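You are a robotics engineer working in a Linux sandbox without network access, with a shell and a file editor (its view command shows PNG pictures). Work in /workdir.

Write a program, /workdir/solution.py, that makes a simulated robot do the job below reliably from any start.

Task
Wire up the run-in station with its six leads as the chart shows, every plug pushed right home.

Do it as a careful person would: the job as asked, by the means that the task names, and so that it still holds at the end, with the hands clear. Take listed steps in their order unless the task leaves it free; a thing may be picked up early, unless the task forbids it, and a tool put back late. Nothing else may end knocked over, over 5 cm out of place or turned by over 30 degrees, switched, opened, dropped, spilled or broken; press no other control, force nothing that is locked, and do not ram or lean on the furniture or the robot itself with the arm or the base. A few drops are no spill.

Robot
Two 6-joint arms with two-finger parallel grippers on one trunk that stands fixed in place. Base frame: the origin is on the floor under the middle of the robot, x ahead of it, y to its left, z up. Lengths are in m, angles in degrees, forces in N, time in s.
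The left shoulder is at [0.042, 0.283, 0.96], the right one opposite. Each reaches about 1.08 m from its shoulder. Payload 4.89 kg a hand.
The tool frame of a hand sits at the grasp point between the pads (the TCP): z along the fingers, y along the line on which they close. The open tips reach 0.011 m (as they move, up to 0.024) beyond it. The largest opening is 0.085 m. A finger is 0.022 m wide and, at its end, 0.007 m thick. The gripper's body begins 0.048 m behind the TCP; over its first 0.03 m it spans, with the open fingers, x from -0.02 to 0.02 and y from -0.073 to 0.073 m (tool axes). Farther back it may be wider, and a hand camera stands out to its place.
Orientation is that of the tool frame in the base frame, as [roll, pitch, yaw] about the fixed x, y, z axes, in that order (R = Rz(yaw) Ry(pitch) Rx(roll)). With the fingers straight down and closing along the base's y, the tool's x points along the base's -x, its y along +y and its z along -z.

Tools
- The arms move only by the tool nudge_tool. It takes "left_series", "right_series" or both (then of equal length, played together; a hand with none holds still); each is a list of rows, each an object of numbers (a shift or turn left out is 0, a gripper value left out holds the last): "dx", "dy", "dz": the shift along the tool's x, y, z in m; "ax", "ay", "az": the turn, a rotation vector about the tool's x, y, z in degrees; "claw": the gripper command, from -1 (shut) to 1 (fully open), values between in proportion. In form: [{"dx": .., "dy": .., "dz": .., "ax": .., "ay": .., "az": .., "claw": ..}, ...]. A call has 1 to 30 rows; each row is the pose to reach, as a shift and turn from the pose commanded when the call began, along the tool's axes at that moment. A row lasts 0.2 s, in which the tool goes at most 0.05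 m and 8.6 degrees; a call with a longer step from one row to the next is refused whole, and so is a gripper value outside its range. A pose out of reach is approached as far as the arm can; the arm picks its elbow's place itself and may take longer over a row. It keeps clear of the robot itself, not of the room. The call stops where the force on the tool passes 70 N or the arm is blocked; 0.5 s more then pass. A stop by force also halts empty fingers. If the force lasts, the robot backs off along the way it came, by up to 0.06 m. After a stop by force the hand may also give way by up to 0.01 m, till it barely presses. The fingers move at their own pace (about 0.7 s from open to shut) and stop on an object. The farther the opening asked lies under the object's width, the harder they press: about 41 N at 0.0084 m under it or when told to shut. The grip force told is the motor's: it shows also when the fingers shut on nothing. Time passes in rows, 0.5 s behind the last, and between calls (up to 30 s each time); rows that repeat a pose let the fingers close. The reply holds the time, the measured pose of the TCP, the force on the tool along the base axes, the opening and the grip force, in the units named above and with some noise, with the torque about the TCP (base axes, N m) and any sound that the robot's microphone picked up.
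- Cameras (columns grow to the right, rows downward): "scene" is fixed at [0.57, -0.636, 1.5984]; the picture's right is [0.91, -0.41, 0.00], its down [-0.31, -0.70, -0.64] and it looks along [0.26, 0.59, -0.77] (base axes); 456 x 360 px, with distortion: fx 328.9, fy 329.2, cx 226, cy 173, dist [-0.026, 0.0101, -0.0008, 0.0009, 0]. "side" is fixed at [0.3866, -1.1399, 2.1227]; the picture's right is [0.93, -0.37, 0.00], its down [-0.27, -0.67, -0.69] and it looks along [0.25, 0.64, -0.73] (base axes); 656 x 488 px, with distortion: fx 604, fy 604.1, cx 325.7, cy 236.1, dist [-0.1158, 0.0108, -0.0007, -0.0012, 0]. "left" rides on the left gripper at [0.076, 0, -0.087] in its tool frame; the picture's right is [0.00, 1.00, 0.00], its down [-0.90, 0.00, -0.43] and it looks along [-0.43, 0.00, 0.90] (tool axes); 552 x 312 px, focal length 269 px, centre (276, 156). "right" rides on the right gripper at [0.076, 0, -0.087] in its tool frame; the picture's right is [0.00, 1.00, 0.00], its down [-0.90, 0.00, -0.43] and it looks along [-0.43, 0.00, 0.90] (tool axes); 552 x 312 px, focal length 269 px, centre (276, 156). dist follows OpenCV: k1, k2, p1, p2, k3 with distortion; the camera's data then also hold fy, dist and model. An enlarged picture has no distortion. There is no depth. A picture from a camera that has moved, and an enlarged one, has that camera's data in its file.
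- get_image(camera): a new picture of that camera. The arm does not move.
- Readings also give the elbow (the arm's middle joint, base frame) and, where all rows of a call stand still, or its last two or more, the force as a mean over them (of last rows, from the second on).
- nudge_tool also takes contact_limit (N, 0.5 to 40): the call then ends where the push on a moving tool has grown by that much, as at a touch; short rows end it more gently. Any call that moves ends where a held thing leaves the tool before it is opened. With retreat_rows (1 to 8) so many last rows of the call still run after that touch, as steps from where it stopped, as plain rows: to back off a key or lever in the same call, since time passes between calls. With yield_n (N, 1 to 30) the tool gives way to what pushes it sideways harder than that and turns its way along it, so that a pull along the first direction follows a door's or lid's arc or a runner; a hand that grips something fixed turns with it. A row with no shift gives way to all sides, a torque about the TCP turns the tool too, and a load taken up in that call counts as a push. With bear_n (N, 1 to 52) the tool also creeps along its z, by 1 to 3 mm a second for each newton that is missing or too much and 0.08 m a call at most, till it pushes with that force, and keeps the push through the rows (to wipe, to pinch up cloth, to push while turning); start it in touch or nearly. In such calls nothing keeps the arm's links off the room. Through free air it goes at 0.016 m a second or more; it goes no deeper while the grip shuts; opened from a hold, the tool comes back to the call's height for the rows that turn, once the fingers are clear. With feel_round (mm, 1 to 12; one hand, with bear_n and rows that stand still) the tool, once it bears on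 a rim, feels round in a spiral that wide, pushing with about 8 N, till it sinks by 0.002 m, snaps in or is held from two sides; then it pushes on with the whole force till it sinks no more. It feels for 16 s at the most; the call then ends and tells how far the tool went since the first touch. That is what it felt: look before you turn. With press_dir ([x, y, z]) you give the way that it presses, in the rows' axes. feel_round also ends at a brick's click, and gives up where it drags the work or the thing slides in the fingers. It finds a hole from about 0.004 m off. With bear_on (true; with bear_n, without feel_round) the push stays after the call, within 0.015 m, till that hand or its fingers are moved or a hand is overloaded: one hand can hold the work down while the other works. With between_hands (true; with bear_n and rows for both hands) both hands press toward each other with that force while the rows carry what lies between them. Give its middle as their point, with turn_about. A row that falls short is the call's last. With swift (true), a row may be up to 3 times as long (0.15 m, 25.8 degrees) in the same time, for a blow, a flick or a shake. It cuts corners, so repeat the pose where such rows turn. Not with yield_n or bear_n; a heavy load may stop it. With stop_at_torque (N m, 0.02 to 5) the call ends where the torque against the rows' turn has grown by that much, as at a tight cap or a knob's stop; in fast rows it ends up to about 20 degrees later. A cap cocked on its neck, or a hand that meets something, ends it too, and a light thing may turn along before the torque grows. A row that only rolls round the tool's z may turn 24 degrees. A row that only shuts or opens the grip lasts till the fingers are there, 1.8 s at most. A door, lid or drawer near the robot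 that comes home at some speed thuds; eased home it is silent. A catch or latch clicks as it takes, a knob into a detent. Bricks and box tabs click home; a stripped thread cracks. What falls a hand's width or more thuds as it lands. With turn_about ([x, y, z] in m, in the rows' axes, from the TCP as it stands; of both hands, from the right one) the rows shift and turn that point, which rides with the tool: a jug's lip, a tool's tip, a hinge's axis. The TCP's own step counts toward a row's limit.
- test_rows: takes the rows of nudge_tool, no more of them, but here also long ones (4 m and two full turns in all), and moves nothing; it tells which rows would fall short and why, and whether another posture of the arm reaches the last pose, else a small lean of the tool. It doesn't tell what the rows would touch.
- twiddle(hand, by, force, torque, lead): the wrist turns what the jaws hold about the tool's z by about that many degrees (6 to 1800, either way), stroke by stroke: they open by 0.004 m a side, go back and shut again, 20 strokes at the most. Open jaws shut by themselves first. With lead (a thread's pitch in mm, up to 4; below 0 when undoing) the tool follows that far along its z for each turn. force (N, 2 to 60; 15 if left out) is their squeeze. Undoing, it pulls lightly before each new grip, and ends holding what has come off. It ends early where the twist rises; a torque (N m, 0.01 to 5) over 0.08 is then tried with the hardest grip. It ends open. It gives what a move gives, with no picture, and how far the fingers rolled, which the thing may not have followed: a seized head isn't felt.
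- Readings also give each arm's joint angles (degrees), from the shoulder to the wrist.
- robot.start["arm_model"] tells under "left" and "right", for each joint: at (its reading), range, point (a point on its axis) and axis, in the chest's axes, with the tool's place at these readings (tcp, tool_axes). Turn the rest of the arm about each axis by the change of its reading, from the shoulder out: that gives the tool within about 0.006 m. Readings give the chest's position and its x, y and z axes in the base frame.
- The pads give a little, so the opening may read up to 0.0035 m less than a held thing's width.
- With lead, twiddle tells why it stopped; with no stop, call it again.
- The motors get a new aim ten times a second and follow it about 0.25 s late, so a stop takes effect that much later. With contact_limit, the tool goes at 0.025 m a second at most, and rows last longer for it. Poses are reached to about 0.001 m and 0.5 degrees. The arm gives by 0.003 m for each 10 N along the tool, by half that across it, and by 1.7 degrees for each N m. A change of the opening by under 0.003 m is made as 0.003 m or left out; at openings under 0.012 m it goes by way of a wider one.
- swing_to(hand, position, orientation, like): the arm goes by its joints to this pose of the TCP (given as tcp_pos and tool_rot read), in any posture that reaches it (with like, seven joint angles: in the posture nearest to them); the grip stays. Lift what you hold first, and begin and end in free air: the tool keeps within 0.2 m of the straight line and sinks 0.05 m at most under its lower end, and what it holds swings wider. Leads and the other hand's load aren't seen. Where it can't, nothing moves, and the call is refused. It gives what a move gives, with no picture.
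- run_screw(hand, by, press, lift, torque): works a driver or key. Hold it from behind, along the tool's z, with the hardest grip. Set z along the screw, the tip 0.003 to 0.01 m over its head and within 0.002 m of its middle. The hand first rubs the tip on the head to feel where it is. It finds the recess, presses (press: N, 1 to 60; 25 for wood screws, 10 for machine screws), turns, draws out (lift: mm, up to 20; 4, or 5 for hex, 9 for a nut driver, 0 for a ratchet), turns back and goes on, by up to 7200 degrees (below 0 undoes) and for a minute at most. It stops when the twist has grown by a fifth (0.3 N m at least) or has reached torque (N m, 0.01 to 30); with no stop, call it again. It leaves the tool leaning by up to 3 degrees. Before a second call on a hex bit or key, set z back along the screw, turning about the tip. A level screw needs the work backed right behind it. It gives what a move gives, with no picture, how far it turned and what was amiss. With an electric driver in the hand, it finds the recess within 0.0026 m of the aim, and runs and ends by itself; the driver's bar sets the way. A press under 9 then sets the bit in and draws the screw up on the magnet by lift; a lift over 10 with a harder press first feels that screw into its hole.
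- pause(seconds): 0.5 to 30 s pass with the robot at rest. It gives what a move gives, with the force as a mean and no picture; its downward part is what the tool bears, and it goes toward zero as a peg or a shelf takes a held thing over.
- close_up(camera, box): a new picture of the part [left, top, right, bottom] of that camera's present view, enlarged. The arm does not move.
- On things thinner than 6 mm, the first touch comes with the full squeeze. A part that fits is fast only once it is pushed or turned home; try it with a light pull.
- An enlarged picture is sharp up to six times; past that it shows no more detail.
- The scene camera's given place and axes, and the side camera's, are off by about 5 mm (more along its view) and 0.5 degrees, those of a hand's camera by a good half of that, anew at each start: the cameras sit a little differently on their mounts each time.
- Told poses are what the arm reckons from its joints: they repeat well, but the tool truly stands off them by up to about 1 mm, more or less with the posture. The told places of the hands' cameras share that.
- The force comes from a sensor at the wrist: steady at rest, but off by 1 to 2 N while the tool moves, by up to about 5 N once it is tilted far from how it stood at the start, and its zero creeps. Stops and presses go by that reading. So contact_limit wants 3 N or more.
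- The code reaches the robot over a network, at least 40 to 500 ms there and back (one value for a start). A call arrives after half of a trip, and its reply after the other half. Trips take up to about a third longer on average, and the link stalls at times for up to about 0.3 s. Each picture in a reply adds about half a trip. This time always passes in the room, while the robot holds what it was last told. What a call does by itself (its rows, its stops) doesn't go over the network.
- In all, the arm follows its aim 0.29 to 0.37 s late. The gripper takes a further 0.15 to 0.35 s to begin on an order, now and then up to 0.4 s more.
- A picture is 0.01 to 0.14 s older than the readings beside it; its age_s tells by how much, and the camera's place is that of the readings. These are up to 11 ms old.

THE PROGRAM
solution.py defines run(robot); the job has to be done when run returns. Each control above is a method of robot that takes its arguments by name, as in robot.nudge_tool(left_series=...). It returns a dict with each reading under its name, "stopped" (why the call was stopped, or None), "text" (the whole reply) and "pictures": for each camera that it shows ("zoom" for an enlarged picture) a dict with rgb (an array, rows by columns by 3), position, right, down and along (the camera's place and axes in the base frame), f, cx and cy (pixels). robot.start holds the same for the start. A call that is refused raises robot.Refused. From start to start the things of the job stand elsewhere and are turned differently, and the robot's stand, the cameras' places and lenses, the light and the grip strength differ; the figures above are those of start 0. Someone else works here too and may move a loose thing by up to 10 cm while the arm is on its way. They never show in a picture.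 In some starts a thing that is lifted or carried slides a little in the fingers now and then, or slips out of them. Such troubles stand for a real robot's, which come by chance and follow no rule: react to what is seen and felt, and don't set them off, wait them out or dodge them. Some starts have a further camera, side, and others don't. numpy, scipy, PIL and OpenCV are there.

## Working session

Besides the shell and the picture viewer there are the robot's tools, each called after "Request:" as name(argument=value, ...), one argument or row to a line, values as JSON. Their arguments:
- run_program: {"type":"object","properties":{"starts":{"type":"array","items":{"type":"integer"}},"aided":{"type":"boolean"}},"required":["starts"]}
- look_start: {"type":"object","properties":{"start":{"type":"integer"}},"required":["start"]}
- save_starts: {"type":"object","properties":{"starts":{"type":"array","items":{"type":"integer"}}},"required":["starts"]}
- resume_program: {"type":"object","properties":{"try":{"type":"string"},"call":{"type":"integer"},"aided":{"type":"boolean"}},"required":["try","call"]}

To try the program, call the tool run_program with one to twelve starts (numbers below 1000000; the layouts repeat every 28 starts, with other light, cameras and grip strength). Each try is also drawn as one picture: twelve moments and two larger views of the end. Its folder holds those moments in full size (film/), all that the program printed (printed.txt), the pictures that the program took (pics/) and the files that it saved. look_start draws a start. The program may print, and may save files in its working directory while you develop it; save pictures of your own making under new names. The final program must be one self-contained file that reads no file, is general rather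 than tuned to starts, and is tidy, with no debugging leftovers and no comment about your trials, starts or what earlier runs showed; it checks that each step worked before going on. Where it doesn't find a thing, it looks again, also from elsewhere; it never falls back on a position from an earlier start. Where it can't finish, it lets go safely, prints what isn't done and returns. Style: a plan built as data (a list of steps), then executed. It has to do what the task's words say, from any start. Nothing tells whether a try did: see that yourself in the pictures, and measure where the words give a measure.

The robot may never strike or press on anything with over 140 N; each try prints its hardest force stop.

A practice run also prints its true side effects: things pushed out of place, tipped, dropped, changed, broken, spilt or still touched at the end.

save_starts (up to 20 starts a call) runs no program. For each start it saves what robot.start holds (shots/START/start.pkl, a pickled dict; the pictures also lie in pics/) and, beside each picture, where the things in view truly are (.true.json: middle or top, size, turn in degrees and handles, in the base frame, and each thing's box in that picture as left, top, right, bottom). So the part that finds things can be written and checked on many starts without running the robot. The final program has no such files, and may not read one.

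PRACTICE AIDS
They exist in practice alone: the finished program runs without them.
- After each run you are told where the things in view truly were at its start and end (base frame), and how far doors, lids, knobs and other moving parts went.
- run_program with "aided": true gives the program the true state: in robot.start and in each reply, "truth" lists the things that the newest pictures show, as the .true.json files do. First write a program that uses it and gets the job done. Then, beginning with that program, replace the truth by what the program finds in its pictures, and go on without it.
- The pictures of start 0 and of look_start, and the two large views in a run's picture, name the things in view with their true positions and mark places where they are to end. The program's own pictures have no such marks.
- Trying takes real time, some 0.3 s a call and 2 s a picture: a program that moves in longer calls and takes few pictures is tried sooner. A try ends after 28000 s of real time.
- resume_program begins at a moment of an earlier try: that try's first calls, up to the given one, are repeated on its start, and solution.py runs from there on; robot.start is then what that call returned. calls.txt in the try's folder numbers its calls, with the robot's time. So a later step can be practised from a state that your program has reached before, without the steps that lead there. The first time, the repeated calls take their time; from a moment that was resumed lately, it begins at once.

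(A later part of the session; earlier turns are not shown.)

View /workdir/view/m.png

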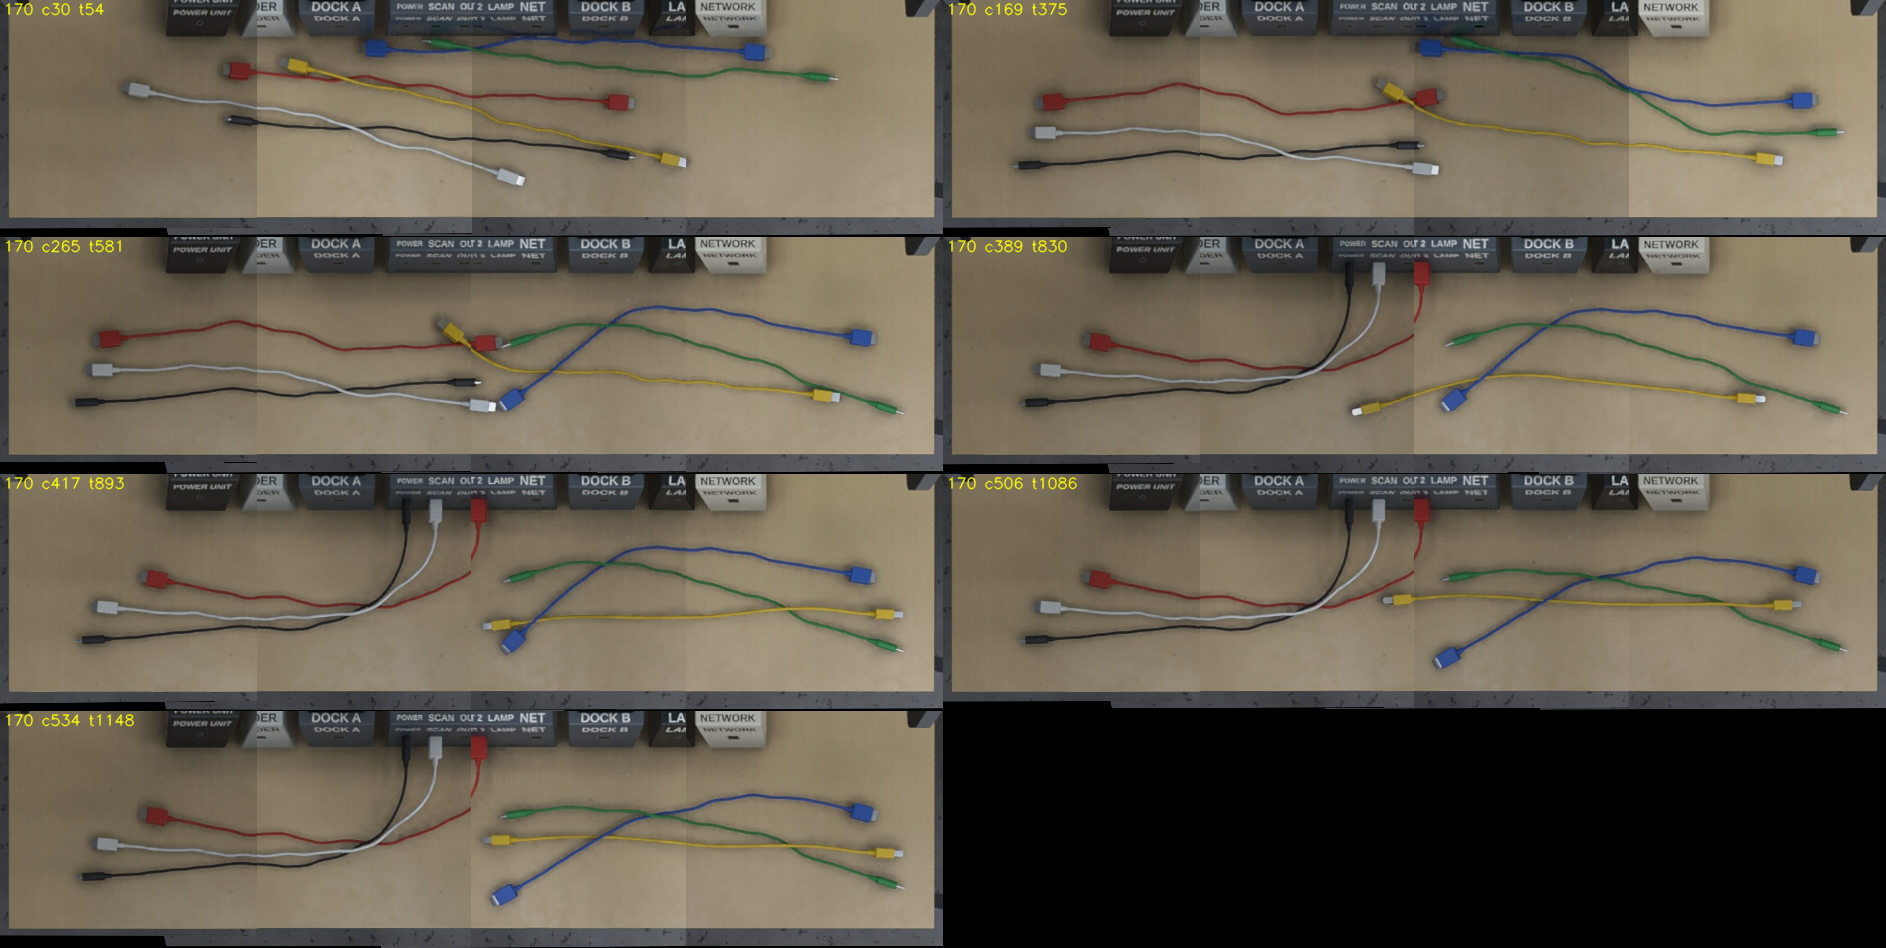

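```bash
cd /workdir; wc -l src/*.py; cat src/1_model.py src/2_station.py
```

```text
  275 src/1_model.py
  189 src/2_station.py
  249 src/3_plugs.py
  190 src/4_hands.py
   59 src/5_setup.py
  218 src/6_leads.py
  501 src/7_moves.py
  216 src/8_plan.py
 1897 total
"""Wire up the run-in station: six leads, twelve plugs, each pushed right home.

All work is planned in the station's frame: the origin lies on the table under
the middle of the driver's front, x points into the units, y to the left, z up.
A plug's frame lies in the middle of its body, with x toward its tip.
Lengths are in m, angles in degrees, forces in N.
"""
from collections import Counter, namedtuple
from functools import lru_cache
from itertools import islice, product

import cv2
import numpy as np
from scipy.optimize import least_squares
from scipy.spatial.transform import Rotation

MM = 0.001

# ---------------------------------------------------------------- the station

Unit = namedtuple("Unit", "y width depth colour")
Shape = namedtuple("Shape", "length width height tip tip_width tip_height round")
Socket = namedtuple("Socket", "name lead y pale")

UNITS = {
    "POWER UNIT": Unit(0.385, 0.086, 0.130, (50, 50, 52)),
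    "READER": Unit(0.285, 0.074, 0.100, (190, 192, 195)),
    "DOCK A": Unit(0.183, 0.090, 0.180, (80, 90, 105)),
    "DRIVER": Unit(0.0, 0.236, 0.090, (85, 95, 110)),
    "DOCK B": Unit(-0.183, 0.090, 0.180, (80, 90, 105)),
    "LAMP": Unit(-0.280, 0.064, 0.070, (45, 45, 48)),
    "NETWORK": Unit(-0.372, 0.080, 0.070, (215, 210, 195)),
}
# The wiring chart, in the order of the driver's sockets: socket, lead, unit.
CHART = [
    ("POWER", "black", "POWER UNIT"),
    ("SCAN", "white", "READER"),
    ("OUT 1", "blue", "DOCK B"),
    ("OUT 2", "red", "DOCK A"),
    ("LAMP", "green", "LAMP"),
    ("NET", "yellow", "NETWORK"),
]
SHAPES = {
    "black": Shape(0.030, 0.0115, 0.0115, 0.009, 0.0055, 0.0055, True),
    "white": Shape(0.027, 0.016, 0.009, 0.009, 0.012, 0.0045, False),
    "blue": Shape(0.027, 0.021, 0.011, 0.009, 0.014, 0.0045, False),
    "red": Shape(0.027, 0.021, 0.011, 0.009, 0.014, 0.0045, False),
    "green": Shape(0.028, 0.0105, 0.0105, 0.014, 0.0035, 0.0035, True),
    "yellow": Shape(0.025, 0.0145, 0.012, 0.013, 0.0117, 0.008, False),
}
TABLE_HEIGHT = 0.74
UNIT_HEIGHT = 0.066
SOCKET_HEIGHT = 0.034
SOCKET_PITCH = 0.038
RELIEF = 0.010          # the cone between a plug's body and its cable
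CABLE = 0.004
LEAD_LENGTH = 0.53      # from the middle of one plug to that of the other
SPAN = 0.43             # how far apart a lead's plugs may be while it stays slack
BOW = 0.19              # how far behind a plug its cable bows out before it has turned aside
TABLE_EDGE = -0.255
TABLE_END = 0.647
LAMP_TOWER = (0.017, UNITS["LAMP"].y - 0.019, UNIT_HEIGHT), (0.058, UNITS["LAMP"].y + 0.019, 0.160)

DRIVER_SOCKETS = [Socket("DRIVER " + name, lead, (2.5 - i) * SOCKET_PITCH, False)
                  for i, (name, lead, _) in enumerate(CHART)]
UNIT_SOCKETS = [Socket(unit, lead, UNITS[unit].y, min(UNITS[unit].colour) > 128)
                for _, lead, unit in CHART]
SOCKETS = DRIVER_SOCKETS + UNIT_SOCKETS


class Setback(Exception):
    """A step did not work out; the robot looks again and plans anew."""


# ------------------------------------------------------------------- geometry

def frame(position=(0, 0, 0), rotation=None):
    pose = np.eye(4)
    pose[:3, 3] = position
    if rotation is not None:
        pose[:3, :3] = rotation
    return pose


def turn(yaw=0.0, pitch=0.0, roll=0.0):
    return Rotation.from_euler("xyz", [roll, pitch, yaw], degrees=True).as_matrix()


def angles(pose):
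    """Yaw, pitch and roll of a pose."""
    return Rotation.from_matrix(pose[:3, :3]).as_euler("xyz", degrees=True)[::-1]


def inverse(pose):
    return frame(-pose[:3, :3].T @ pose[:3, 3], pose[:3, :3].T)


def transform(pose, points):
    return np.asarray(points, float) @ pose[:3, :3].T + pose[:3, 3]


def shifted(pose, shift):
    return frame(shift) @ pose


def apart(one, other):
    return np.linalg.norm(one[:3, 3] - other[:3, 3])


def levelled(pose):
    return frame(pose[:3, 3], turn(angles(pose)[0]))


def twist(vector):
    """The pose for a shift and a rotation vector in degrees."""
    return frame(vector[:3], Rotation.from_rotvec(vector[3:], degrees=True).as_matrix())


def between(start, goal):
    """Shift and rotation vector that lead from start to goal, in start's axes."""
    step = inverse(start) @ goal
    return np.r_[step[:3, 3], Rotation.from_matrix(step[:3, :3]).as_rotvec(degrees=True)]


def course(start, goal, stride, swing):
    """Evenly spaced poses after start, up to goal."""
    step = between(start, goal)
    count = max(1, int(np.ceil(max(np.linalg.norm(step[:3]) / stride, np.linalg.norm(step[3:]) / swing))))
    return [start @ twist(step * (i + 1) / count) for i in range(count)]


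def fingers_down(yaw=0.0, tilt=0.0, lean=0.0):
    """A tool facing along yaw, tilted back toward its camera and leaning to the right."""
    return turn(yaw) @ turn(roll=lean) @ turn(pitch=180 - tilt)


def ramp(value, low, high):
    return np.clip((value - low) / (high - low), 0, 1)


def mouth(socket):
    return np.array([0, socket.y, SOCKET_HEIGHT])


def seated(socket):
    """The pose of a plug that is home in this socket."""
    return frame(mouth(socket) - [SHAPES[socket.lead].length / 2, 0, 0])


def partner(socket):
    """The socket at the other end of the same lead."""
    return next(other for other in SOCKETS if other.lead == socket.lead and other != socket)


def pointing(socket):
    """The way along y (1 or -1) in which a socket's plug points when its lead lies stretched out."""
    return np.sign(socket.y - partner(socket).y)


def outward(socket):
    """The way along y (1 or -1) in which a socket's lead runs from the driver to its unit."""
    return pointing(socket) * (-1 if socket in DRIVER_SOCKETS else 1)


def prism(front, back, width, height, is_round, taper=1.0):
    """Corner points of a box, cylinder or cone along x."""
    if is_round:
        around = np.linspace(0, 2 * np.pi, 20, endpoint=False)
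        ring = np.c_[np.cos(around), np.sin(around)]
    else:
        ring = np.array(list(product((-1, 1), repeat=2)))
    ring = ring * [width / 2, height / 2]
    return np.vstack([np.c_[np.full(len(ring), x), ring * scale] for x, scale in ((front, 1), (back, taper))])


@lru_cache(None)
def plug_parts(lead):
    """Body, relief and tip of a plug, as convex point sets in its frame."""
    shape = SHAPES[lead]
    half = shape.length / 2
    return (prism(half, -half, shape.width, shape.height, shape.round),
            prism(-half, -half - RELIEF, 0.0075, 0.0075, True, 0.7),
            prism(half + shape.tip, half, shape.tip_width, shape.tip_height, shape.round))


# -------------------------------------------------------------- the hand's body

CAMERA = frame([0.076, 0, -0.087], turn(pitch=-25.55) @ turn(yaw=90))
FOCAL = 269.0
PICTURE = np.array([552, 312])
FULL_GAP = 0.085
PAD_WIDTH = 0.022
PAD_THICKNESS = 0.0065


def fingertip(gap):
    """How far the fingertips stand out beyond the TCP at an opening."""
    return np.sqrt(0.055 ** 2 - (gap / 2 - 0.0075) ** 2) - 0.031


@lru_cache(64)
def hand_surface(gap):
    """Points on the outside of the gripper and its camera, in the tool frame."""
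    tip, half = fingertip(gap) / MM, gap / 2 / MM
    elbow_z, elbow_y = -62 - half * 2 / 3, 61 + half * 0.4
    knuckle = half + 28
    # Tapered blocks in mm: z from and to, x from and to, half width at either z.
    blocks = [(tip, tip - 38, -11, 11, half + 6.5, half + 6.5),
              (tip - 6.5, tip - 39, -7.5, 7.5, half + 12.5, half + 12.5),
              (tip - 37, tip - 46, -13.5, 13.5, half + 13, knuckle),
              (tip - 42, tip - 46, -17.5, 17.5, knuckle - 6, knuckle),
              (tip - 46, elbow_z, -17.5, 17.5, knuckle, elbow_y),
              (elbow_z, -100, -20, 20, elbow_y, 50),
              (-100, -200, -38, 38, 20, 20),
              (-100, -200, -25, 25, 38, 38),
              (-83, -120, -57, -33, 15, 15),
              (-83, -120, 30, 92, 25, 25)]
    points = []
    for z0, z1, x0, x1, y0, y1 in blocks:
        grid = np.stack(np.meshgrid(*(np.linspace(0, 1, int(size / 7) + 2)
                                      for size in (x1 - x0, 2 * max(y0, y1), z0 - z1))), -1).reshape(-1, 3)
        a, b, c = grid[(np.abs(grid - 0.5) > 0.499).any(1)].T
        points.append(np.c_[x0 + a * (x1 - x0), (2 * b - 1) * (y0 + c * (y1 - y0)), z0 + c * (z1 - z0)])
    return np.vstack(points) * MM


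def unit_box(unit):
    return (0, unit.y - unit.width / 2, 0), (unit.depth, unit.y + unit.width / 2, UNIT_HEIGHT)


def obstacles(plugged):
    """Boxes (low corner, high corner) for the units, the chart behind them and the plugs that are in."""
    boxes = [unit_box(unit) for unit in UNITS.values()]
    boxes += [((0.012, y - 0.043, 0), (0.18, y + 0.043, 0.080)) for y in (UNITS["DOCK A"].y, UNITS["DOCK B"].y)]
    boxes.append(LAMP_TOWER)
    boxes.append(((0.15, -0.7, 0), (0.6, 0.7, 0.30)))
    for socket in plugged:
        shape = SHAPES[socket.lead]
        size = np.array([shape.length, shape.width / 2, shape.height / 2])
        boxes.append((mouth(socket) - size, mouth(socket) + size * [0, 1, 1]))
        boxes.append((mouth(socket) - [shape.length + 0.02, 0.003, 0.005], mouth(socket) + [0, 0.003, 0.003]))
    return np.array(boxes, float)


def clearance(pose, gap, boxes, most=0.03):
    """The least distance between the hand and the boxes (below zero where they overlap)."""
    points = transform(pose, hand_surface(round(float(gap), 3)))
    least = most
    near = ((boxes[:, 0] < points.max(0) + most) & (boxes[:, 1] > points.min(0) - most)).all(1)
    for low, high in boxes[near]:
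        out = np.maximum(low - points, points - high)
        least = min(least, (np.linalg.norm(np.maximum(out, 0), axis=1) + np.minimum(out.max(1), 0)).min())
    return least


def lowest(pose, gap):
    """The height of the hand's lowest point."""
    return (hand_surface(round(float(gap), 3)) @ pose[2, :3]).min() + pose[2, 3]


def spare_reach(side, pose):
    """How much farther an arm could stretch with its tool at this pose of the base frame."""
    sign = 1 if side == "left" else -1
    axis = pose[:3, 2]
    wrist = pose[:3, 3] - 0.2421 * axis - [0.06, 0.42 * sign, 0.96]
    radius = np.hypot(*wrist[:2])
    if radius < 0.25:
        return -1.0
    bearing = np.arctan2(wrist[1], wrist[0]) + sign * np.arcsin(0.1333 / radius)
    normal = np.array([-np.sin(bearing), np.cos(bearing), 0])
    link = np.cross(normal, axis)
    link /= -np.linalg.norm(link)
    if abs(np.degrees(np.arctan2(link @ pose[:3, 1], -link @ pose[:3, 0]))) > 168:
        return -1.0
    return 0.817 - np.linalg.norm(wrist + sign * 0.1333 * normal - 0.0997 * link)


# -------------------------------------------------------------------- pictures

class View:
    """A picture with the pose of its camera (axes: right, down, along)."""

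    def __init__(self, picture):
        self.rgb = np.ascontiguousarray(picture["rgb"], np.uint8)
        self.focal = picture["f"]
        self.centre = np.array([picture["cx"], picture["cy"]]) - 0.5
        axes = np.array([picture["right"], picture["down"], picture["along"]]).T
        self.told = frame(picture["position"], Rotation.from_matrix(axes).as_matrix())
        self.pose = self.told
        self.tool = self.gap = self.tone = self.maps = None

    def project(self, points):
        local = transform(inverse(self.pose), points)
        return self.centre + self.focal * local[..., :2] / np.maximum(local[..., 2:], MM)

    def shows(self, point, margin=0):
        pixel = self.project(point)
        return bool(np.all(pixel > margin) and np.all(pixel < np.array(self.rgb.shape[1::-1]) - margin))

    def flatten(self, sheet, image=None):
        """Resample the picture (or an image of its size) onto a sheet; what is not seen is zero."""
        rotation, position = self.pose[:3, :3], self.pose[:3, 3]
        lens = np.array([[self.focal, 0, self.centre[0]], [0, self.focal, self.centre[1]], [0, 0, 1]])
        warp = lens @ rotation.T @ np.c_[sheet.across, sheet.down, sheet.origin - position]
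        return cv2.warpPerspective(self.rgb if image is None else image, warp, sheet.size,
                                   flags=cv2.INTER_LINEAR | cv2.WARP_INVERSE_MAP)


class Sheet:
    """A grid of pixels on a plane in space, about a middle point."""

    def __init__(self, middle, across, down, extent, step):
        self.step = step
        self.size = tuple(2 * int(round(side / 2 / step)) + 1 for side in extent)
        self.across, self.down = np.multiply(across, step), np.multiply(down, step)
        self.origin = np.asarray(middle) - self.across * (self.size[0] // 2) - self.down * (self.size[1] // 2)

    def point(self, column, row):
        return self.origin + np.multiply.outer(column, self.across) + np.multiply.outer(row, self.down)

    def points(self):
        return self.point(*np.meshgrid(np.arange(self.size[0]), np.arange(self.size[1])))

    def pixel(self, points):
        return (np.asarray(points) - self.origin) @ np.c_[self.across, self.down] / self.step ** 2


def level_sheet(middle, extent, step, yaw=0.0):
    """A level sheet as the robot would see it from above: rows run toward the robot."""
    axes = turn(yaw)
    return Sheet(middle, -axes[:, 1], -axes[:, 0], extent, step)


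def fill(image, pixels, value):
    """Paint the convex hull of some pixel positions."""
    hull = cv2.convexHull(np.int32(np.round(np.clip(pixels, -20000, 20000) * 16)))
    cv2.fillConvexPoly(image, hull, value, cv2.LINE_8, 4)


def blur(image, sigma):
    return cv2.GaussianBlur(image, (0, 0), sigma)


def best_match(image, template):
    """Score and place (column, row) of the template's middle where it fits the image best."""
    scores = cv2.matchTemplate(image, template, cv2.TM_CCOEFF_NORMED)
    row, column = np.unravel_index(scores.argmax(), scores.shape)
    place = np.array([column, row], float) + (np.array(template.shape[1::-1]) - 1) / 2
    if not (0 < row < scores.shape[0] - 1 and 0 < column < scores.shape[1] - 1):
        return 0.0, place
    for axis, (a, b, c) in enumerate((scores[row, column - 1:column + 2], scores[row - 1:row + 2, column])):
        place[axis] += 0.5 * (a - c) / min(a - 2 * b + c, -1e-9)
    return float(scores[row, column]), place


# ------------------------------------------------ the station and its sockets

def station_picture(sheet, camera):
    """How the row of units looks from a camera's place, flattened at the height of their tops."""
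    image = np.full(sheet.size[::-1] + (3,), (185, 158, 122), np.uint8)

    def top(y, width, near, far):
        return np.array(list(product((near, far), (y - width / 2, y + width / 2), (UNIT_HEIGHT,))))

    for unit in UNITS.values():
        foot = camera + (top(unit.y, unit.width, 0, unit.depth) * [1, 1, 0] - camera) * (1 - UNIT_HEIGHT / camera[2])
        outline = np.vstack([foot, top(unit.y, unit.width, 0, unit.depth)])
        fill(image, sheet.pixel(outline), tuple(0.7 * c for c in unit.colour))
    for unit in UNITS.values():
        fill(image, sheet.pixel(top(unit.y, unit.width, 0, unit.depth)), unit.colour)
    fill(image, sheet.pixel(top(UNITS["READER"].y, 0.056, 0.037, 0.092)), (105, 45, 45))
    for dock in ("DOCK A", "DOCK B"):
        fill(image, sheet.pixel(top(UNITS[dock].y, 0.074, 0.018, 0.178)), (25, 25, 30))
    return image


def tones(image):
    """Brightness and warmth of an image, with the unseen parts made neutral."""
    logs = np.log(image.astype(np.float32) + 20)
    both = np.dstack([logs.mean(-1), 2 * (logs[..., 0] - logs[..., 2])])
    seen = cv2.erode(image.max(-1), np.ones((3, 3))) > 0
    if seen.any():
        both[~seen] = both[seen].mean(0)
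    return blur(both, 1)


def find_station(view, bearing):
    """Score and rough pose of the station in a picture from high above (base frame)."""
    def search(middle, extent, step, yaws, camera):
        model = level_sheet([0.06, 0, UNIT_HEIGHT], (0.92, 0.24), step)
        template = tones(station_picture(model, camera))
        results = []
        for yaw in yaws:
            sheet = level_sheet(middle, extent, step, yaw)
            score, place = best_match(tones(view.flatten(sheet)), template)
            results.append((score, frame(sheet.point(*place), turn(yaw)) @ frame([-0.06, 0, -UNIT_HEIGHT])))
        return max(results, key=lambda result: result[0])

    ahead = turn(bearing) @ [0.85, 0, TABLE_HEIGHT + UNIT_HEIGHT]
    _, pose = search(ahead, (1.9, 0.9), 0.006, bearing + np.arange(-36, 37, 3), np.array([-0.27, 0, 0.6]))
    return search(transform(pose, [0.06, 0, UNIT_HEIGHT]), (1.0, 0.32), 0.002,
                  angles(pose)[0] + np.arange(-3, 3.1, 0.5), transform(inverse(pose), view.pose[:3, 3]))


@lru_cache(None)
def socket_template(socket, step):
    """A socket shows as a dark plate in a thin metal rim."""
    shape = SHAPES[socket.lead]
    half = np.array([shape.tip_width, shape.tip_height]) / 2 + 0.00085
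    sheet = Sheet(np.zeros(3), [1, 0, 0], [0, 1, 0], 2 * half + 0.004, step)
    offsets = np.abs(sheet.points()[..., :2])
    out = np.linalg.norm(offsets, axis=-1) - half[0] if shape.round else (offsets - half).max(-1)
    shades = [0.15, 0.65, 0.65, 1] if socket.pale else [0.15, 1, 1, 0.35]
    return blur(np.interp(out / MM, [-0.4, -0.2, 0.2, 0.4], shades).astype(np.float32), 0.25 * MM / step)


def find_socket(view, socket, span):
    """Where a socket shows on the plane of the fronts, within span of its place; else None."""
    step = 0.2 * MM
    template = socket_template(socket, step)
    sheet = Sheet(mouth(socket), [0, -1, 0], [0, 0, -1], np.array(template.shape[::-1]) * step + 2 * span, step)
    score, place = best_match(view.flatten(sheet).mean(-1, dtype=np.float32), template)
    point = sheet.point(*place)
    return point if score > 0.68 and view.shows(point, 10) else None


def find_pads(view):
    """The upper ends of the open pads' grey sides: (place in the tool frame, pixel) for each one found."""
    step = 0.25 * MM
    template = np.zeros((72, 38), np.float32)
    template[16:, 8:30] = 1
    marks = []
    for sign in (-1, 1):
        mark = np.array([PAD_WIDTH / 2, sign * 0.0465, -0.0227])
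        sheet = Sheet(mark, [0, 1, 0], [0, 0, 1], (0.034, 0.050), step)
        score, place = best_match(view.flatten(sheet).mean(-1, dtype=np.float32), blur(template, 1.5))
        if score > 0.7:
            marks.append((mark, view.project(sheet.point(*place))))
    return marks


def adjust(station, sightings, pads):
    """Fit the station's pose and the camera's error on its mount to sightings (view, point, pixel).

    Returns both, and how far each sighting of a socket is left off.
    """
    def solution(x):
        return station @ twist(np.r_[x[:3], 0, 0, x[3]]), twist(x[4:])

    def miss(view, local, pixel):
        return local[:2] - (pixel - view.centre) / view.focal * local[2]

    def misses(x):
        pose, mount = solution(x)
        return np.array([miss(view, transform(inverse(view.told @ mount) @ pose, point), pixel)
                         for view, point, pixel in sightings]
                        + [miss(view, transform(inverse(CAMERA @ mount), point), pixel)
                           for view, point, pixel in pads])

    def residuals(x):
        return np.r_[misses(x).ravel() / 0.0003, x / [0.03, 0.03, 0.01, 3, 0.003, 0.003, 0.007, 0.3, 0.3, 0.3]]

    x = least_squares(residuals, np.zeros(10), loss="soft_l1", x_scale=np.repeat([MM, 0.1, MM, 0.1], [3, 1, 3, 3])).x
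    return (*solution(x), np.linalg.norm(misses(x)[:len(sightings)], axis=1))
```

```bash
cd /workdir; cat src/3_plugs.py src/4_hands.py
```

```text
# ----------------------------------------------------------- leads and plugs

Plug = namedtuple("Plug", "lead pose")
PLAIN = ("black", "white")      # leads whose colour is also that of metal, lettering or the units
LIKE_COLOURED = {"black": ("POWER UNIT", "LAMP"), "white": ("READER", "NETWORK")}


def support_of(plug):
    """The height of what a plug lies on: the table or a unit."""
    return UNIT_HEIGHT if plug.pose[2, 3] > UNIT_HEIGHT - 0.005 else 0.0


def on_edge(plug):
    return abs(plug.pose[2, 1]) > 0.7


def girth(plug):
    """A plug's width and height as it lies: flat, rolled or on its edge."""
    body = plug_parts(plug.lead)[0] * [0, 1, 1] @ (inverse(levelled(plug.pose)) @ plug.pose)[:3, :3].T
    return 2 * body[:, 1].max(), 2 * body[:, 2].max()


def laid(lead, place, heading, roll, support):
    """A plug that lies on a support."""
    plug = Plug(lead, frame([*place[:2], support], turn(heading, 0, roll)))
    return plug._replace(pose=shifted(plug.pose, [0, 0, girth(plug)[1] / 2]))


def log_colours(view):
    """Brightness, red over green and green over blue, on a log scale."""
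    logs = np.log(blur(view.rgb.astype(np.float32), 0.6) + 8)
    return np.dstack([logs.mean(-1), logs[..., 0] - logs[..., 1], logs[..., 1] - logs[..., 2]])


def painted(view, solids, grow=0):
    """Which pixels of a view show any of these convex point sets."""
    mask = np.zeros(view.rgb.shape[:2], np.uint8)
    for points in solids:
        if transform(inverse(view.pose), points)[:, 2].min() > 0.01:
            fill(mask, view.project(points), 1)
    return cv2.dilate(mask, np.ones((2 * grow + 1,) * 2, np.uint8)) > 0


def corners(low, high):
    return np.array(list(product(*zip(low, high))), float)


def finger_mask(view):
    tip, half = fingertip(view.gap), view.gap / 2
    blocks = [((-0.011, half, tip - 0.038), (0.011, half + 0.007, tip)),
              ((-0.008, half, tip - 0.050), (0.008, half + 0.013, tip - 0.006)),
              ((-0.018, half, -0.07), (0.018, half + 0.032, tip - 0.038))]
    return painted(view, [transform(view.tool, corners(*block) * [1, sign, 1])
                          for block in blocks for sign in (-1, 1)], 2)


def unit_mask(view, floor=0.0):
    """Pixels that show the units, from some height up."""
    return painted(view, [np.maximum(corners(*box), [-1, -1, floor]) for box in obstacles(())[:-1]], 1)


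def within_table(x, y):
    """How far places lie inside the table's front edge and ends."""
    return np.minimum(x - TABLE_EDGE, TABLE_END - np.abs(y))


def table_places(view):
    """For every pixel, the x and y at which its ray comes down to the table's height."""
    rows, columns = np.indices(view.rgb.shape[:2])
    rays = np.dstack([columns - view.centre[0], rows - view.centre[1], np.full(rows.shape, view.focal)])
    rays = rays @ view.pose[:3, :3].T
    return [view.pose[axis, 3] - rays[..., axis] * view.pose[2, 3] / np.minimum(rays[..., 2], -1) for axis in (0, 1)]


def table_mask(view):
    """Pixels that look down on the strip of table in front of the units."""
    x, y = table_places(view)
    return (within_table(x, y) > 0.005) & (x < -0.005) & ~finger_mask(view)


def table_tone(view):
    """The table's colour in this view, or None if too little of it shows."""
    mask = table_mask(view)
    return np.median(log_colours(view)[mask], 0) if mask.mean() > 0.2 else None


def lead_maps(view):
    """For each lead, how well every pixel fits its colour (0 to 1), judged against the table's."""
    if view.maps is None:
        light, red, yellow = np.moveaxis(log_colours(view) - view.tone, -1, 0).astype(np.float32)
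        bare = (table_mask(view) & (np.abs(red) < 0.06) & (np.abs(yellow) < 0.09)).astype(np.float32)
        around = [cv2.resize(blur(cv2.resize(image, None, fx=1 / 6, fy=1 / 6, interpolation=cv2.INTER_AREA), 5),
                             bare.shape[::-1]) for image in (light * bare, bare)]
        overall = np.median(light[bare > 0]) if bare.mean() > 0.02 else 0
        light = light - (around[0] + 0.03 * overall) / (around[1] + 0.03)
        maps = {"red": ramp(red, 0.22, 0.55),
                "green": ramp(0.7 * yellow - red, 0.28, 0.7) * ramp(-red, 0.12, 0.28),
                "blue": ramp(-yellow, 0.35, 0.6) * ramp(-red, 0.15, 0.3),
                "yellow": ramp(yellow, 0.28, 0.7) * ramp(red, -0.3, -0.15)}
        plain = 1 - ramp(np.max(list(maps.values()), 0), 0, 0.3)
        grey = -0.45 * red - 0.9 * yellow
        maps["white"] = plain * ramp(grey, 0.06, 0.15) * ramp(light, -0.3, -0.1)
        maps["black"] = plain * ramp(grey, 0.02, 0.12) * ramp(-light, 0.25, 0.55)
        for lead in PLAIN:
            maps[lead] *= within_table(*table_places(view)) > 0
        maps["grey"] = plain * np.maximum(ramp(grey, 0.06, 0.15), ramp(-light, 0.7, 1.1))
        view.maps = maps
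    return view.maps


def loose_map(view, lead, plugged, support=0.0):
    """A lead's colour map, blank where no loose lead at the height of a support can show."""
    inserted = [transform(seated(socket), part) for socket in plugged for part in plug_parts(socket.lead)]
    hidden = finger_mask(view) | painted(view, inserted, 2)
    if support:
        alike = [corners(*unit_box(UNITS[name])) for name in LIKE_COLOURED.get(lead, ())]
        hidden |= painted(view, [corners(*LAMP_TOWER)] + alike, 2)
    else:
        hidden |= unit_mask(view, 0 if lead in PLAIN else 0.016)
    return np.where(hidden, 0, lead_maps(view)[lead]).astype(np.float32)


def sample(image, pixels):
    pixels = np.clip(np.rint(pixels).astype(int), 0, np.array(image.shape[1::-1]) - 1)
    return image[pixels[..., 1], pixels[..., 0]]


def plug_likeness(image, sheet, places, lead, heading, roll):
    """How much a lead's colour map looks like a plug, flat or on edge, at each of some places."""
    shape = SHAPES[lead]
    half, side = shape.length / 2, (shape.height if roll else shape.width) / 2
    nose = half + (shape.tip if lead in PLAIN else 0)

    def zone(back, front, inner, outer):
        grid = np.stack(np.meshgrid(np.linspace(back, front, 6), (-1, 1), np.linspace(inner, outer, 3), indexing="ij"))
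        points = np.stack([grid[0], grid[1] * grid[2], 0 * grid[0]], -1) @ turn(heading).T
        return sample(image, places[:, None, None, None] + sheet.pixel(sheet.origin + points))

    body = zone(2 * MM - half, half - 2 * MM, 0.55 * side, side - 1.3 * MM).min(2).mean((1, 2))
    cable = zone(-half - 0.022, -half - 3 * MM, 0, 2 * MM).max((2, 3)).mean(1)
    flanks = zone(-half, half, side + 3 * MM, side + 5 * MM).mean((1, 2, 3))
    shoulders = zone(-half - 0.014, -half - 4 * MM, 5 * MM, 7 * MM).mean((1, 2, 3))
    ahead = zone(nose + 4 * MM, nose + 0.014, 1.5 * MM, 7.5 * MM).max((2, 3)).mean(1)
    return body * (0.6 + 0.4 * cable) - 0.5 * flanks - 0.4 * shoulders - 0.4 * ahead - (0.2 if roll else 0)


def spot_plugs(view, lead, plugged, support, middle, extent):
    """Plugs of one colour that lie at the height of a support: (score, Plug), best first."""
    sheet = level_sheet([*middle[:2], support + 0.6 * SHAPES[lead].height], np.add(extent, 0.09), MM)
    image = view.flatten(sheet, loose_map(view, lead, plugged, support))
    places = np.argwhere(cv2.blur(image, (8, 8))[45:-45, 45:-45] > 0.66)[:, ::-1] + 45
    places = places[places.sum(1) % 2 == 0]
    if not len(places):
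        return []
    places = places[np.linspace(0, len(places) - 1, min(len(places), 1500)).astype(int)]
    stances = list(product(np.arange(-180, 180, 7.5), (0,) if SHAPES[lead].round else (0, 90)))
    scores = np.array([plug_likeness(image, sheet, places, lead, *stance) for stance in stances])
    best, found = scores.max(0), []
    while best.max() > 0.25 and len(found) < 4:
        index = best.argmax()
        plug = laid(lead, sheet.point(*places[index]), *stances[scores[:, index].argmax()], support)
        found.append((float(best[index]), plug))
        best[np.linalg.norm(places - places[index], axis=1) < 24] = 0
    return found


def outside(outline, pixels):
    """How far pixels lie outside the convex hull of an outline (below zero inside)."""
    hull = outline[cv2.convexHull(outline.astype(np.float32), returnPoints=False)[:, 0]]
    edges = np.roll(hull, -1, 0) - hull
    normals = edges[:, ::-1] * [1, -1] / (np.linalg.norm(edges, axis=1, keepdims=True) + 1e-9)
    return (pixels @ normals.T - (hull * normals).sum(1)).max(1)


class Outline:
    """Compares the outline of a plug that is "loose", "held" or "seated" with the pixels of its colour in one view.

    The metal tip is left out, except for a black or white plug in the fingers' shade:
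    that one is told from the table behind it by being grey, as its tip is.
    A seated plug's front is left out too, since the unit mirrors it.
    """

    def __init__(self, view, plug, softness, state):
        self.view, self.softness = view, softness
        self.scale = view.focal / transform(inverse(view.pose), plug.pose[:3, 3])[2]
        shape, (body, relief, tip) = SHAPES[plug.lead], plug_parts(plug.lead)
        rounding = 0.9 * MM if shape.round else 1.8 * MM
        self.parts = [(body * (1 - rounding / np.abs(body).max(0)), rounding), (relief, 0)]
        maps, plain = lead_maps(view), plug.lead in PLAIN
        shown = maps[plug.lead]
        weight = 1 - np.max([maps[lead] for lead in SHAPES if lead not in PLAIN + (plug.lead,)], 0)
        if plain and state == "held":
            shown = maps["grey"]
            self.parts.append((tip, 0))
        else:
            from_behind = transform(inverse(plug.pose), view.pose[:3, 3])[0] < -0.03
            weight *= 1 - np.max([maps[lead] for lead in PLAIN if lead != plug.lead], 0)
            weight[painted(view, [transform(plug.pose, tip)], int(self.scale * MM))] = from_behind and not plain
        unseen = finger_mask(view)
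        if state == "seated":
            front = prism(0.04, shape.length / 2 - 0.006, shape.width + 0.012, shape.height, False)
            unseen |= painted(view, [transform(plug.pose, front)])
        elif plain and (state == "held" or support_of(plug) == 0):
            unseen |= unit_mask(view)
        weight[unseen] = 0
        inner = painted(view, [transform(plug.pose, body)]) & ~unseen
        self.cover = shown[inner].mean() if inner.any() else 0.0
        stride = max(1, int(self.scale * softness / 2))
        pixels = np.argwhere(np.ones(weight.shape, bool)[::stride, ::stride])[:, ::-1] * stride
        pixels = pixels[np.linalg.norm(pixels - view.project(plug.pose[:3, 3]), axis=1) < 0.032 * self.scale]
        pixels = pixels[np.abs(self.distance(plug.pose, pixels)) < 2.5 * softness]
        cable = transform(plug.pose, prism(-shape.length / 2 - RELIEF, -0.05, 0.007, 0.007, True, 2))
        weight[painted(view, [cable])] = 0
        self.pixels = pixels
        self.weight = sample(weight, pixels) * stride / self.scale / MM / np.sqrt(softness / MM)
        sigma = 0.45 * softness * self.scale
        self.seen = sample(blur(shown * weight, sigma) / (blur(weight, sigma) + 1e-3), pixels)

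    def distance(self, pose, pixels):
        return np.min([outside(self.view.project(transform(pose, part)), pixels) / self.scale - rounding
                       for part, rounding in self.parts], 0)

    def residuals(self, pose, bleed):
        inside = 0.5 - 0.5 * np.tanh(1.7 * (self.distance(pose, self.pixels) - bleed) / self.softness)
        return self.weight * (inside - self.seen)


def fit_plug(views, plug, doubt, state="loose"):
    """Refine a plug's pose by its outline in some views.

    doubt gives how far off each of its six coordinates may be. Returns the plug and the misfit (0 to 1).
    """
    x, doubt = np.zeros(7), np.r_[doubt, 0.4 * MM]
    for softness in (2.5 * MM, 1.2 * MM, 0.6 * MM):
        start = plug._replace(pose=plug.pose @ twist((x * doubt)[:6]))
        outlines = [Outline(view, start, softness, state) for view in views]

        def residuals(x):
            *change, bleed = x * doubt
            return np.concatenate([o.residuals(plug.pose @ twist(np.array(change)), bleed) for o in outlines] + [x])

        result = least_squares(residuals, x, ftol=1e-3, max_nfev=10)
        x = result.x
    weight = sum(outline.weight @ outline.weight for outline in outlines)
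    misfit = np.sqrt((result.fun[:-7] @ result.fun[:-7] + 1) / (weight + 1))
    shows = max(outline.cover for outline in outlines) > 0.3
    return plug._replace(pose=plug.pose @ twist((x * doubt)[:6])), float(misfit) if shows else 1.0


# ------------------------------------------------------------------- the robot

def aimed_at(point, yaw, tilt, elevation, distance):
    """The tool pose from which the hand's camera sees a point from this far and this high."""
    rotation = fingers_down(yaw, tilt)
    eye = np.asarray(point) - distance * turn(yaw, elevation)[:, 0]
    return frame(eye - rotation @ CAMERA[:3, 3], rotation)


class Hand:
    """One arm with its gripper and camera. Its poses and forces are in the station's frame."""

    def __init__(self, cell, side):
        self.cell, self.side = cell, side
        self.sign = 1 if side == "left" else -1
        self.station = np.eye(4)
        self.mount = np.eye(4)
        self.tones = []
        self.parked = False
        self.holding = None         # the lead between the fingers

    def reading(self, name):
        return self.cell.reply[f"{self.side}_{name}"]

    @property
    def pose(self):
        return inverse(self.station) @ frame(self.reading("tcp_pos"), turn(*self.reading("tool_rot")[::-1]))

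    @property
    def force(self):
        return np.array(self.reading("ft_force")) @ self.station[:3, :3]

    @property
    def gap(self):
        return self.reading("finger_gap")

    def spare(self, pose):
        return spare_reach(self.side, self.station @ pose)

    def nudge(self, poses, gap=None, **options):
        """Run through poses, one a row. Returns why the robot stopped early, if it did."""
        self.parked = False
        for first in range(0, len(poses), 30):
            start = self.pose if first == 0 else poses[first - 1]
            rows = [dict(zip(("dx", "dy", "dz", "ax", "ay", "az"), between(start, pose).tolist()))
                    for pose in poses[first:first + 30]]
            if gap is not None:
                for row in rows:
                    row["claw"] = float(np.clip(2 * gap / FULL_GAP - 1, -1, 1))
            stopped = self.cell.call("nudge_tool", **{self.side + "_series": rows}, **options)["stopped"]
            if stopped:
                return stopped
        return None

    def move(self, *goals, stride=0.045, settle=1, **options):
        poses = [self.pose]
        for goal in goals:
            poses += course(poses[-1], goal, stride, 8)
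        return self.nudge(poses[1:] + poses[-1:] * settle, **options)

    def shift(self, shift, **options):
        return self.move(shifted(self.pose, shift), **options)

    def set_gap(self, gap):
        self.nudge([self.pose] * 4, gap=gap)

    def route(self, goal, gap):
        """Waypoints of a way to goal that keeps clear of the station and above the leads; None if there is none."""
        start, boxes = self.pose, obstacles(self.cell.plugged)
        margin = min(0.012, clearance(start, gap, boxes), clearance(goal, gap, boxes)) - 2 * MM
        floor = min(0.09, lowest(start, gap), lowest(goal, gap)) - 6 * MM
        spare = min(0.005, self.spare(start), self.spare(goal)) - 2 * MM

        def raised(pose, height, back):
            return shifted(pose, [min(0, back - pose[0, 3]), 0, max(0, height - pose[2, 3])])

        routes = [[goal]]
        for height, back in ((0.12, 1), (0.12, -0.10), (0.16, 1), (0.24, 1), (0.16, -0.12), (0.28, -0.18)):
            routes.append([raised(start, height, 1), raised(start, height, back),
                           raised(goal, height, back), raised(goal, height, 1), goal])
        for ahead, yaw, route in product((0, 0.12), (0, 90, -90), routes[1:]):
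            middle = frame((route[1][:3, 3] + route[2][:3, 3]) / 2 + [ahead, 0, 0], fingers_down(yaw, 10))
            routes.append(route[:2] + [middle] + route[2:])
        for route in routes:
            legs = [(a, b) for a, b in zip([start] + route, route) if not np.allclose(a, b)]
            poses = [pose for a, b in legs for pose in course(a, b, 0.015, 6)]
            if (all(self.spare(pose) > spare and lowest(pose, gap) > floor for pose in poses)
                    and all(clearance(pose, gap, boxes, 0.012) > margin for pose in poses)):
                return [b for _, b in legs] or [goal]
        return None

    def way_to(self, goal, gap):
        route = self.route(goal, gap)
        if route is None:
            raise Setback(f"there is no free way for the {self.side} hand")
        return route

    def travel(self, goal, gap=None, **options):
        self.cell.make_room(self)
        stopped = self.move(*self.way_to(goal, max(self.gap, gap or 0)), gap=gap, **options)
        if stopped or not self.is_at(goal):
            raise Setback(f"the {self.side} hand did not arrive")

    def is_at(self, goal):
        left = between(self.pose, goal)
        return np.linalg.norm(left[:3]) < 0.012 and np.linalg.norm(left[3:]) < 4

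    def park(self):
        if not self.parked:
            rest = inverse(self.station) @ frame([0.48, 0.5 * self.sign, 1.14], fingers_down())
            self.move(*(self.way_to(rest, self.gap) if self.cell.located else [rest]), settle=0)
            self.parked = True

    def picture(self, point=None, zoom=1.0):
        """A picture from the hand's camera, enlarged about a point if one is given."""
        if point is None:
            view = View(self.cell.call("get_image", camera=self.side)["pictures"][self.side])
        else:
            local = transform(inverse(self.pose @ CAMERA @ self.mount), point)
            half = PICTURE / 2 / zoom
            middle = np.clip(PICTURE / 2 + FOCAL * local[:2] / local[2], half, PICTURE - half)
            box = np.clip(np.r_[middle - half, middle + half], 0, np.tile(PICTURE, 2))
            view = View(self.cell.call("close_up", camera=self.side, box=box.tolist())["pictures"]["zoom"])
        view.pose = inverse(self.station) @ view.told @ self.mount
        view.tool, view.gap = inverse(self.station) @ view.told @ inverse(CAMERA), self.gap
        if self.cell.located:
            tone = table_tone(view)
            self.tones += [] if tone is None else [tone]
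            view.tone = np.median(self.tones, 0) if tone is None and self.tones else tone
        return view


class Cell:
    """The robot and what it knows of the job."""

    def __init__(self, robot):
        self.robot = robot
        self.reply = dict(robot.start)
        self.snaps = 0
        self.both = [Hand(self, "left"), Hand(self, "right")]
        self.hands = []
        self.located = False
        self.wing = 0               # the side of the driver (1 or -1) that the lead in work runs to
        self.loose = {}             # for a vacant socket, its plug as last seen
        self.hauled = set()         # sockets by whose plug a lead has been drawn outward
        self.plugged = set()
        self.pressed = set()        # sockets whose plug has snapped in or has had the hardest push
        self.doubtful = set()       # sockets whose plug has to be looked at
        self.proud = set()          # sockets whose plug will not go right home
        self.idle = 0
        self.tries = Counter()
        self.failures = []          # (lead, kind of try, place), so as to try elsewhere next

    def call(self, tool, **arguments):
        try:
            reply = getattr(self.robot, tool)(**arguments)
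        except self.robot.Refused as refusal:
            raise Setback(f"{tool} was refused: {refusal}") from refusal
        self.reply.update(reply)
        heard = " ".join(line for line in reply["text"].splitlines() if line.startswith("heard"))
        self.snaps += heard.count("snap")
        if "pop" in heard:
            self.doubtful |= self.plugged
        return reply

    def tried(self, lead, kind, pose, radius):
        return sum(old[:2] == (lead, kind) and apart(old[2], pose) < radius for old in self.failures)

    def make_room(self, hand):
        for other in self.both:
            if other is not hand:
                other.park()

    def able(self, poses):
        """The hands that reach all these poses: first the one on the side of the work, else the one that is out."""
        return sorted((hand for hand in self.hands if all(hand.spare(pose) > 0.008 for pose in poses)),
                      key=lambda hand: (hand.sign == -self.wing, hand.parked))

    def look(self, point, stances, zoom):
        """Picture a point from the first stance (yaw, tilt, elevation, distance) that a hand can take."""
        boxes = obstacles(self.plugged)
        for stance in stances:
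            pose = aimed_at(point, *stance)
            for hand in self.able([pose]):
                if clearance(pose, FULL_GAP, boxes) > 0.015 and hand.route(pose, FULL_GAP):
                    hand.travel(pose, gap=FULL_GAP)
                    return hand.picture(point, zoom)
        return None
```

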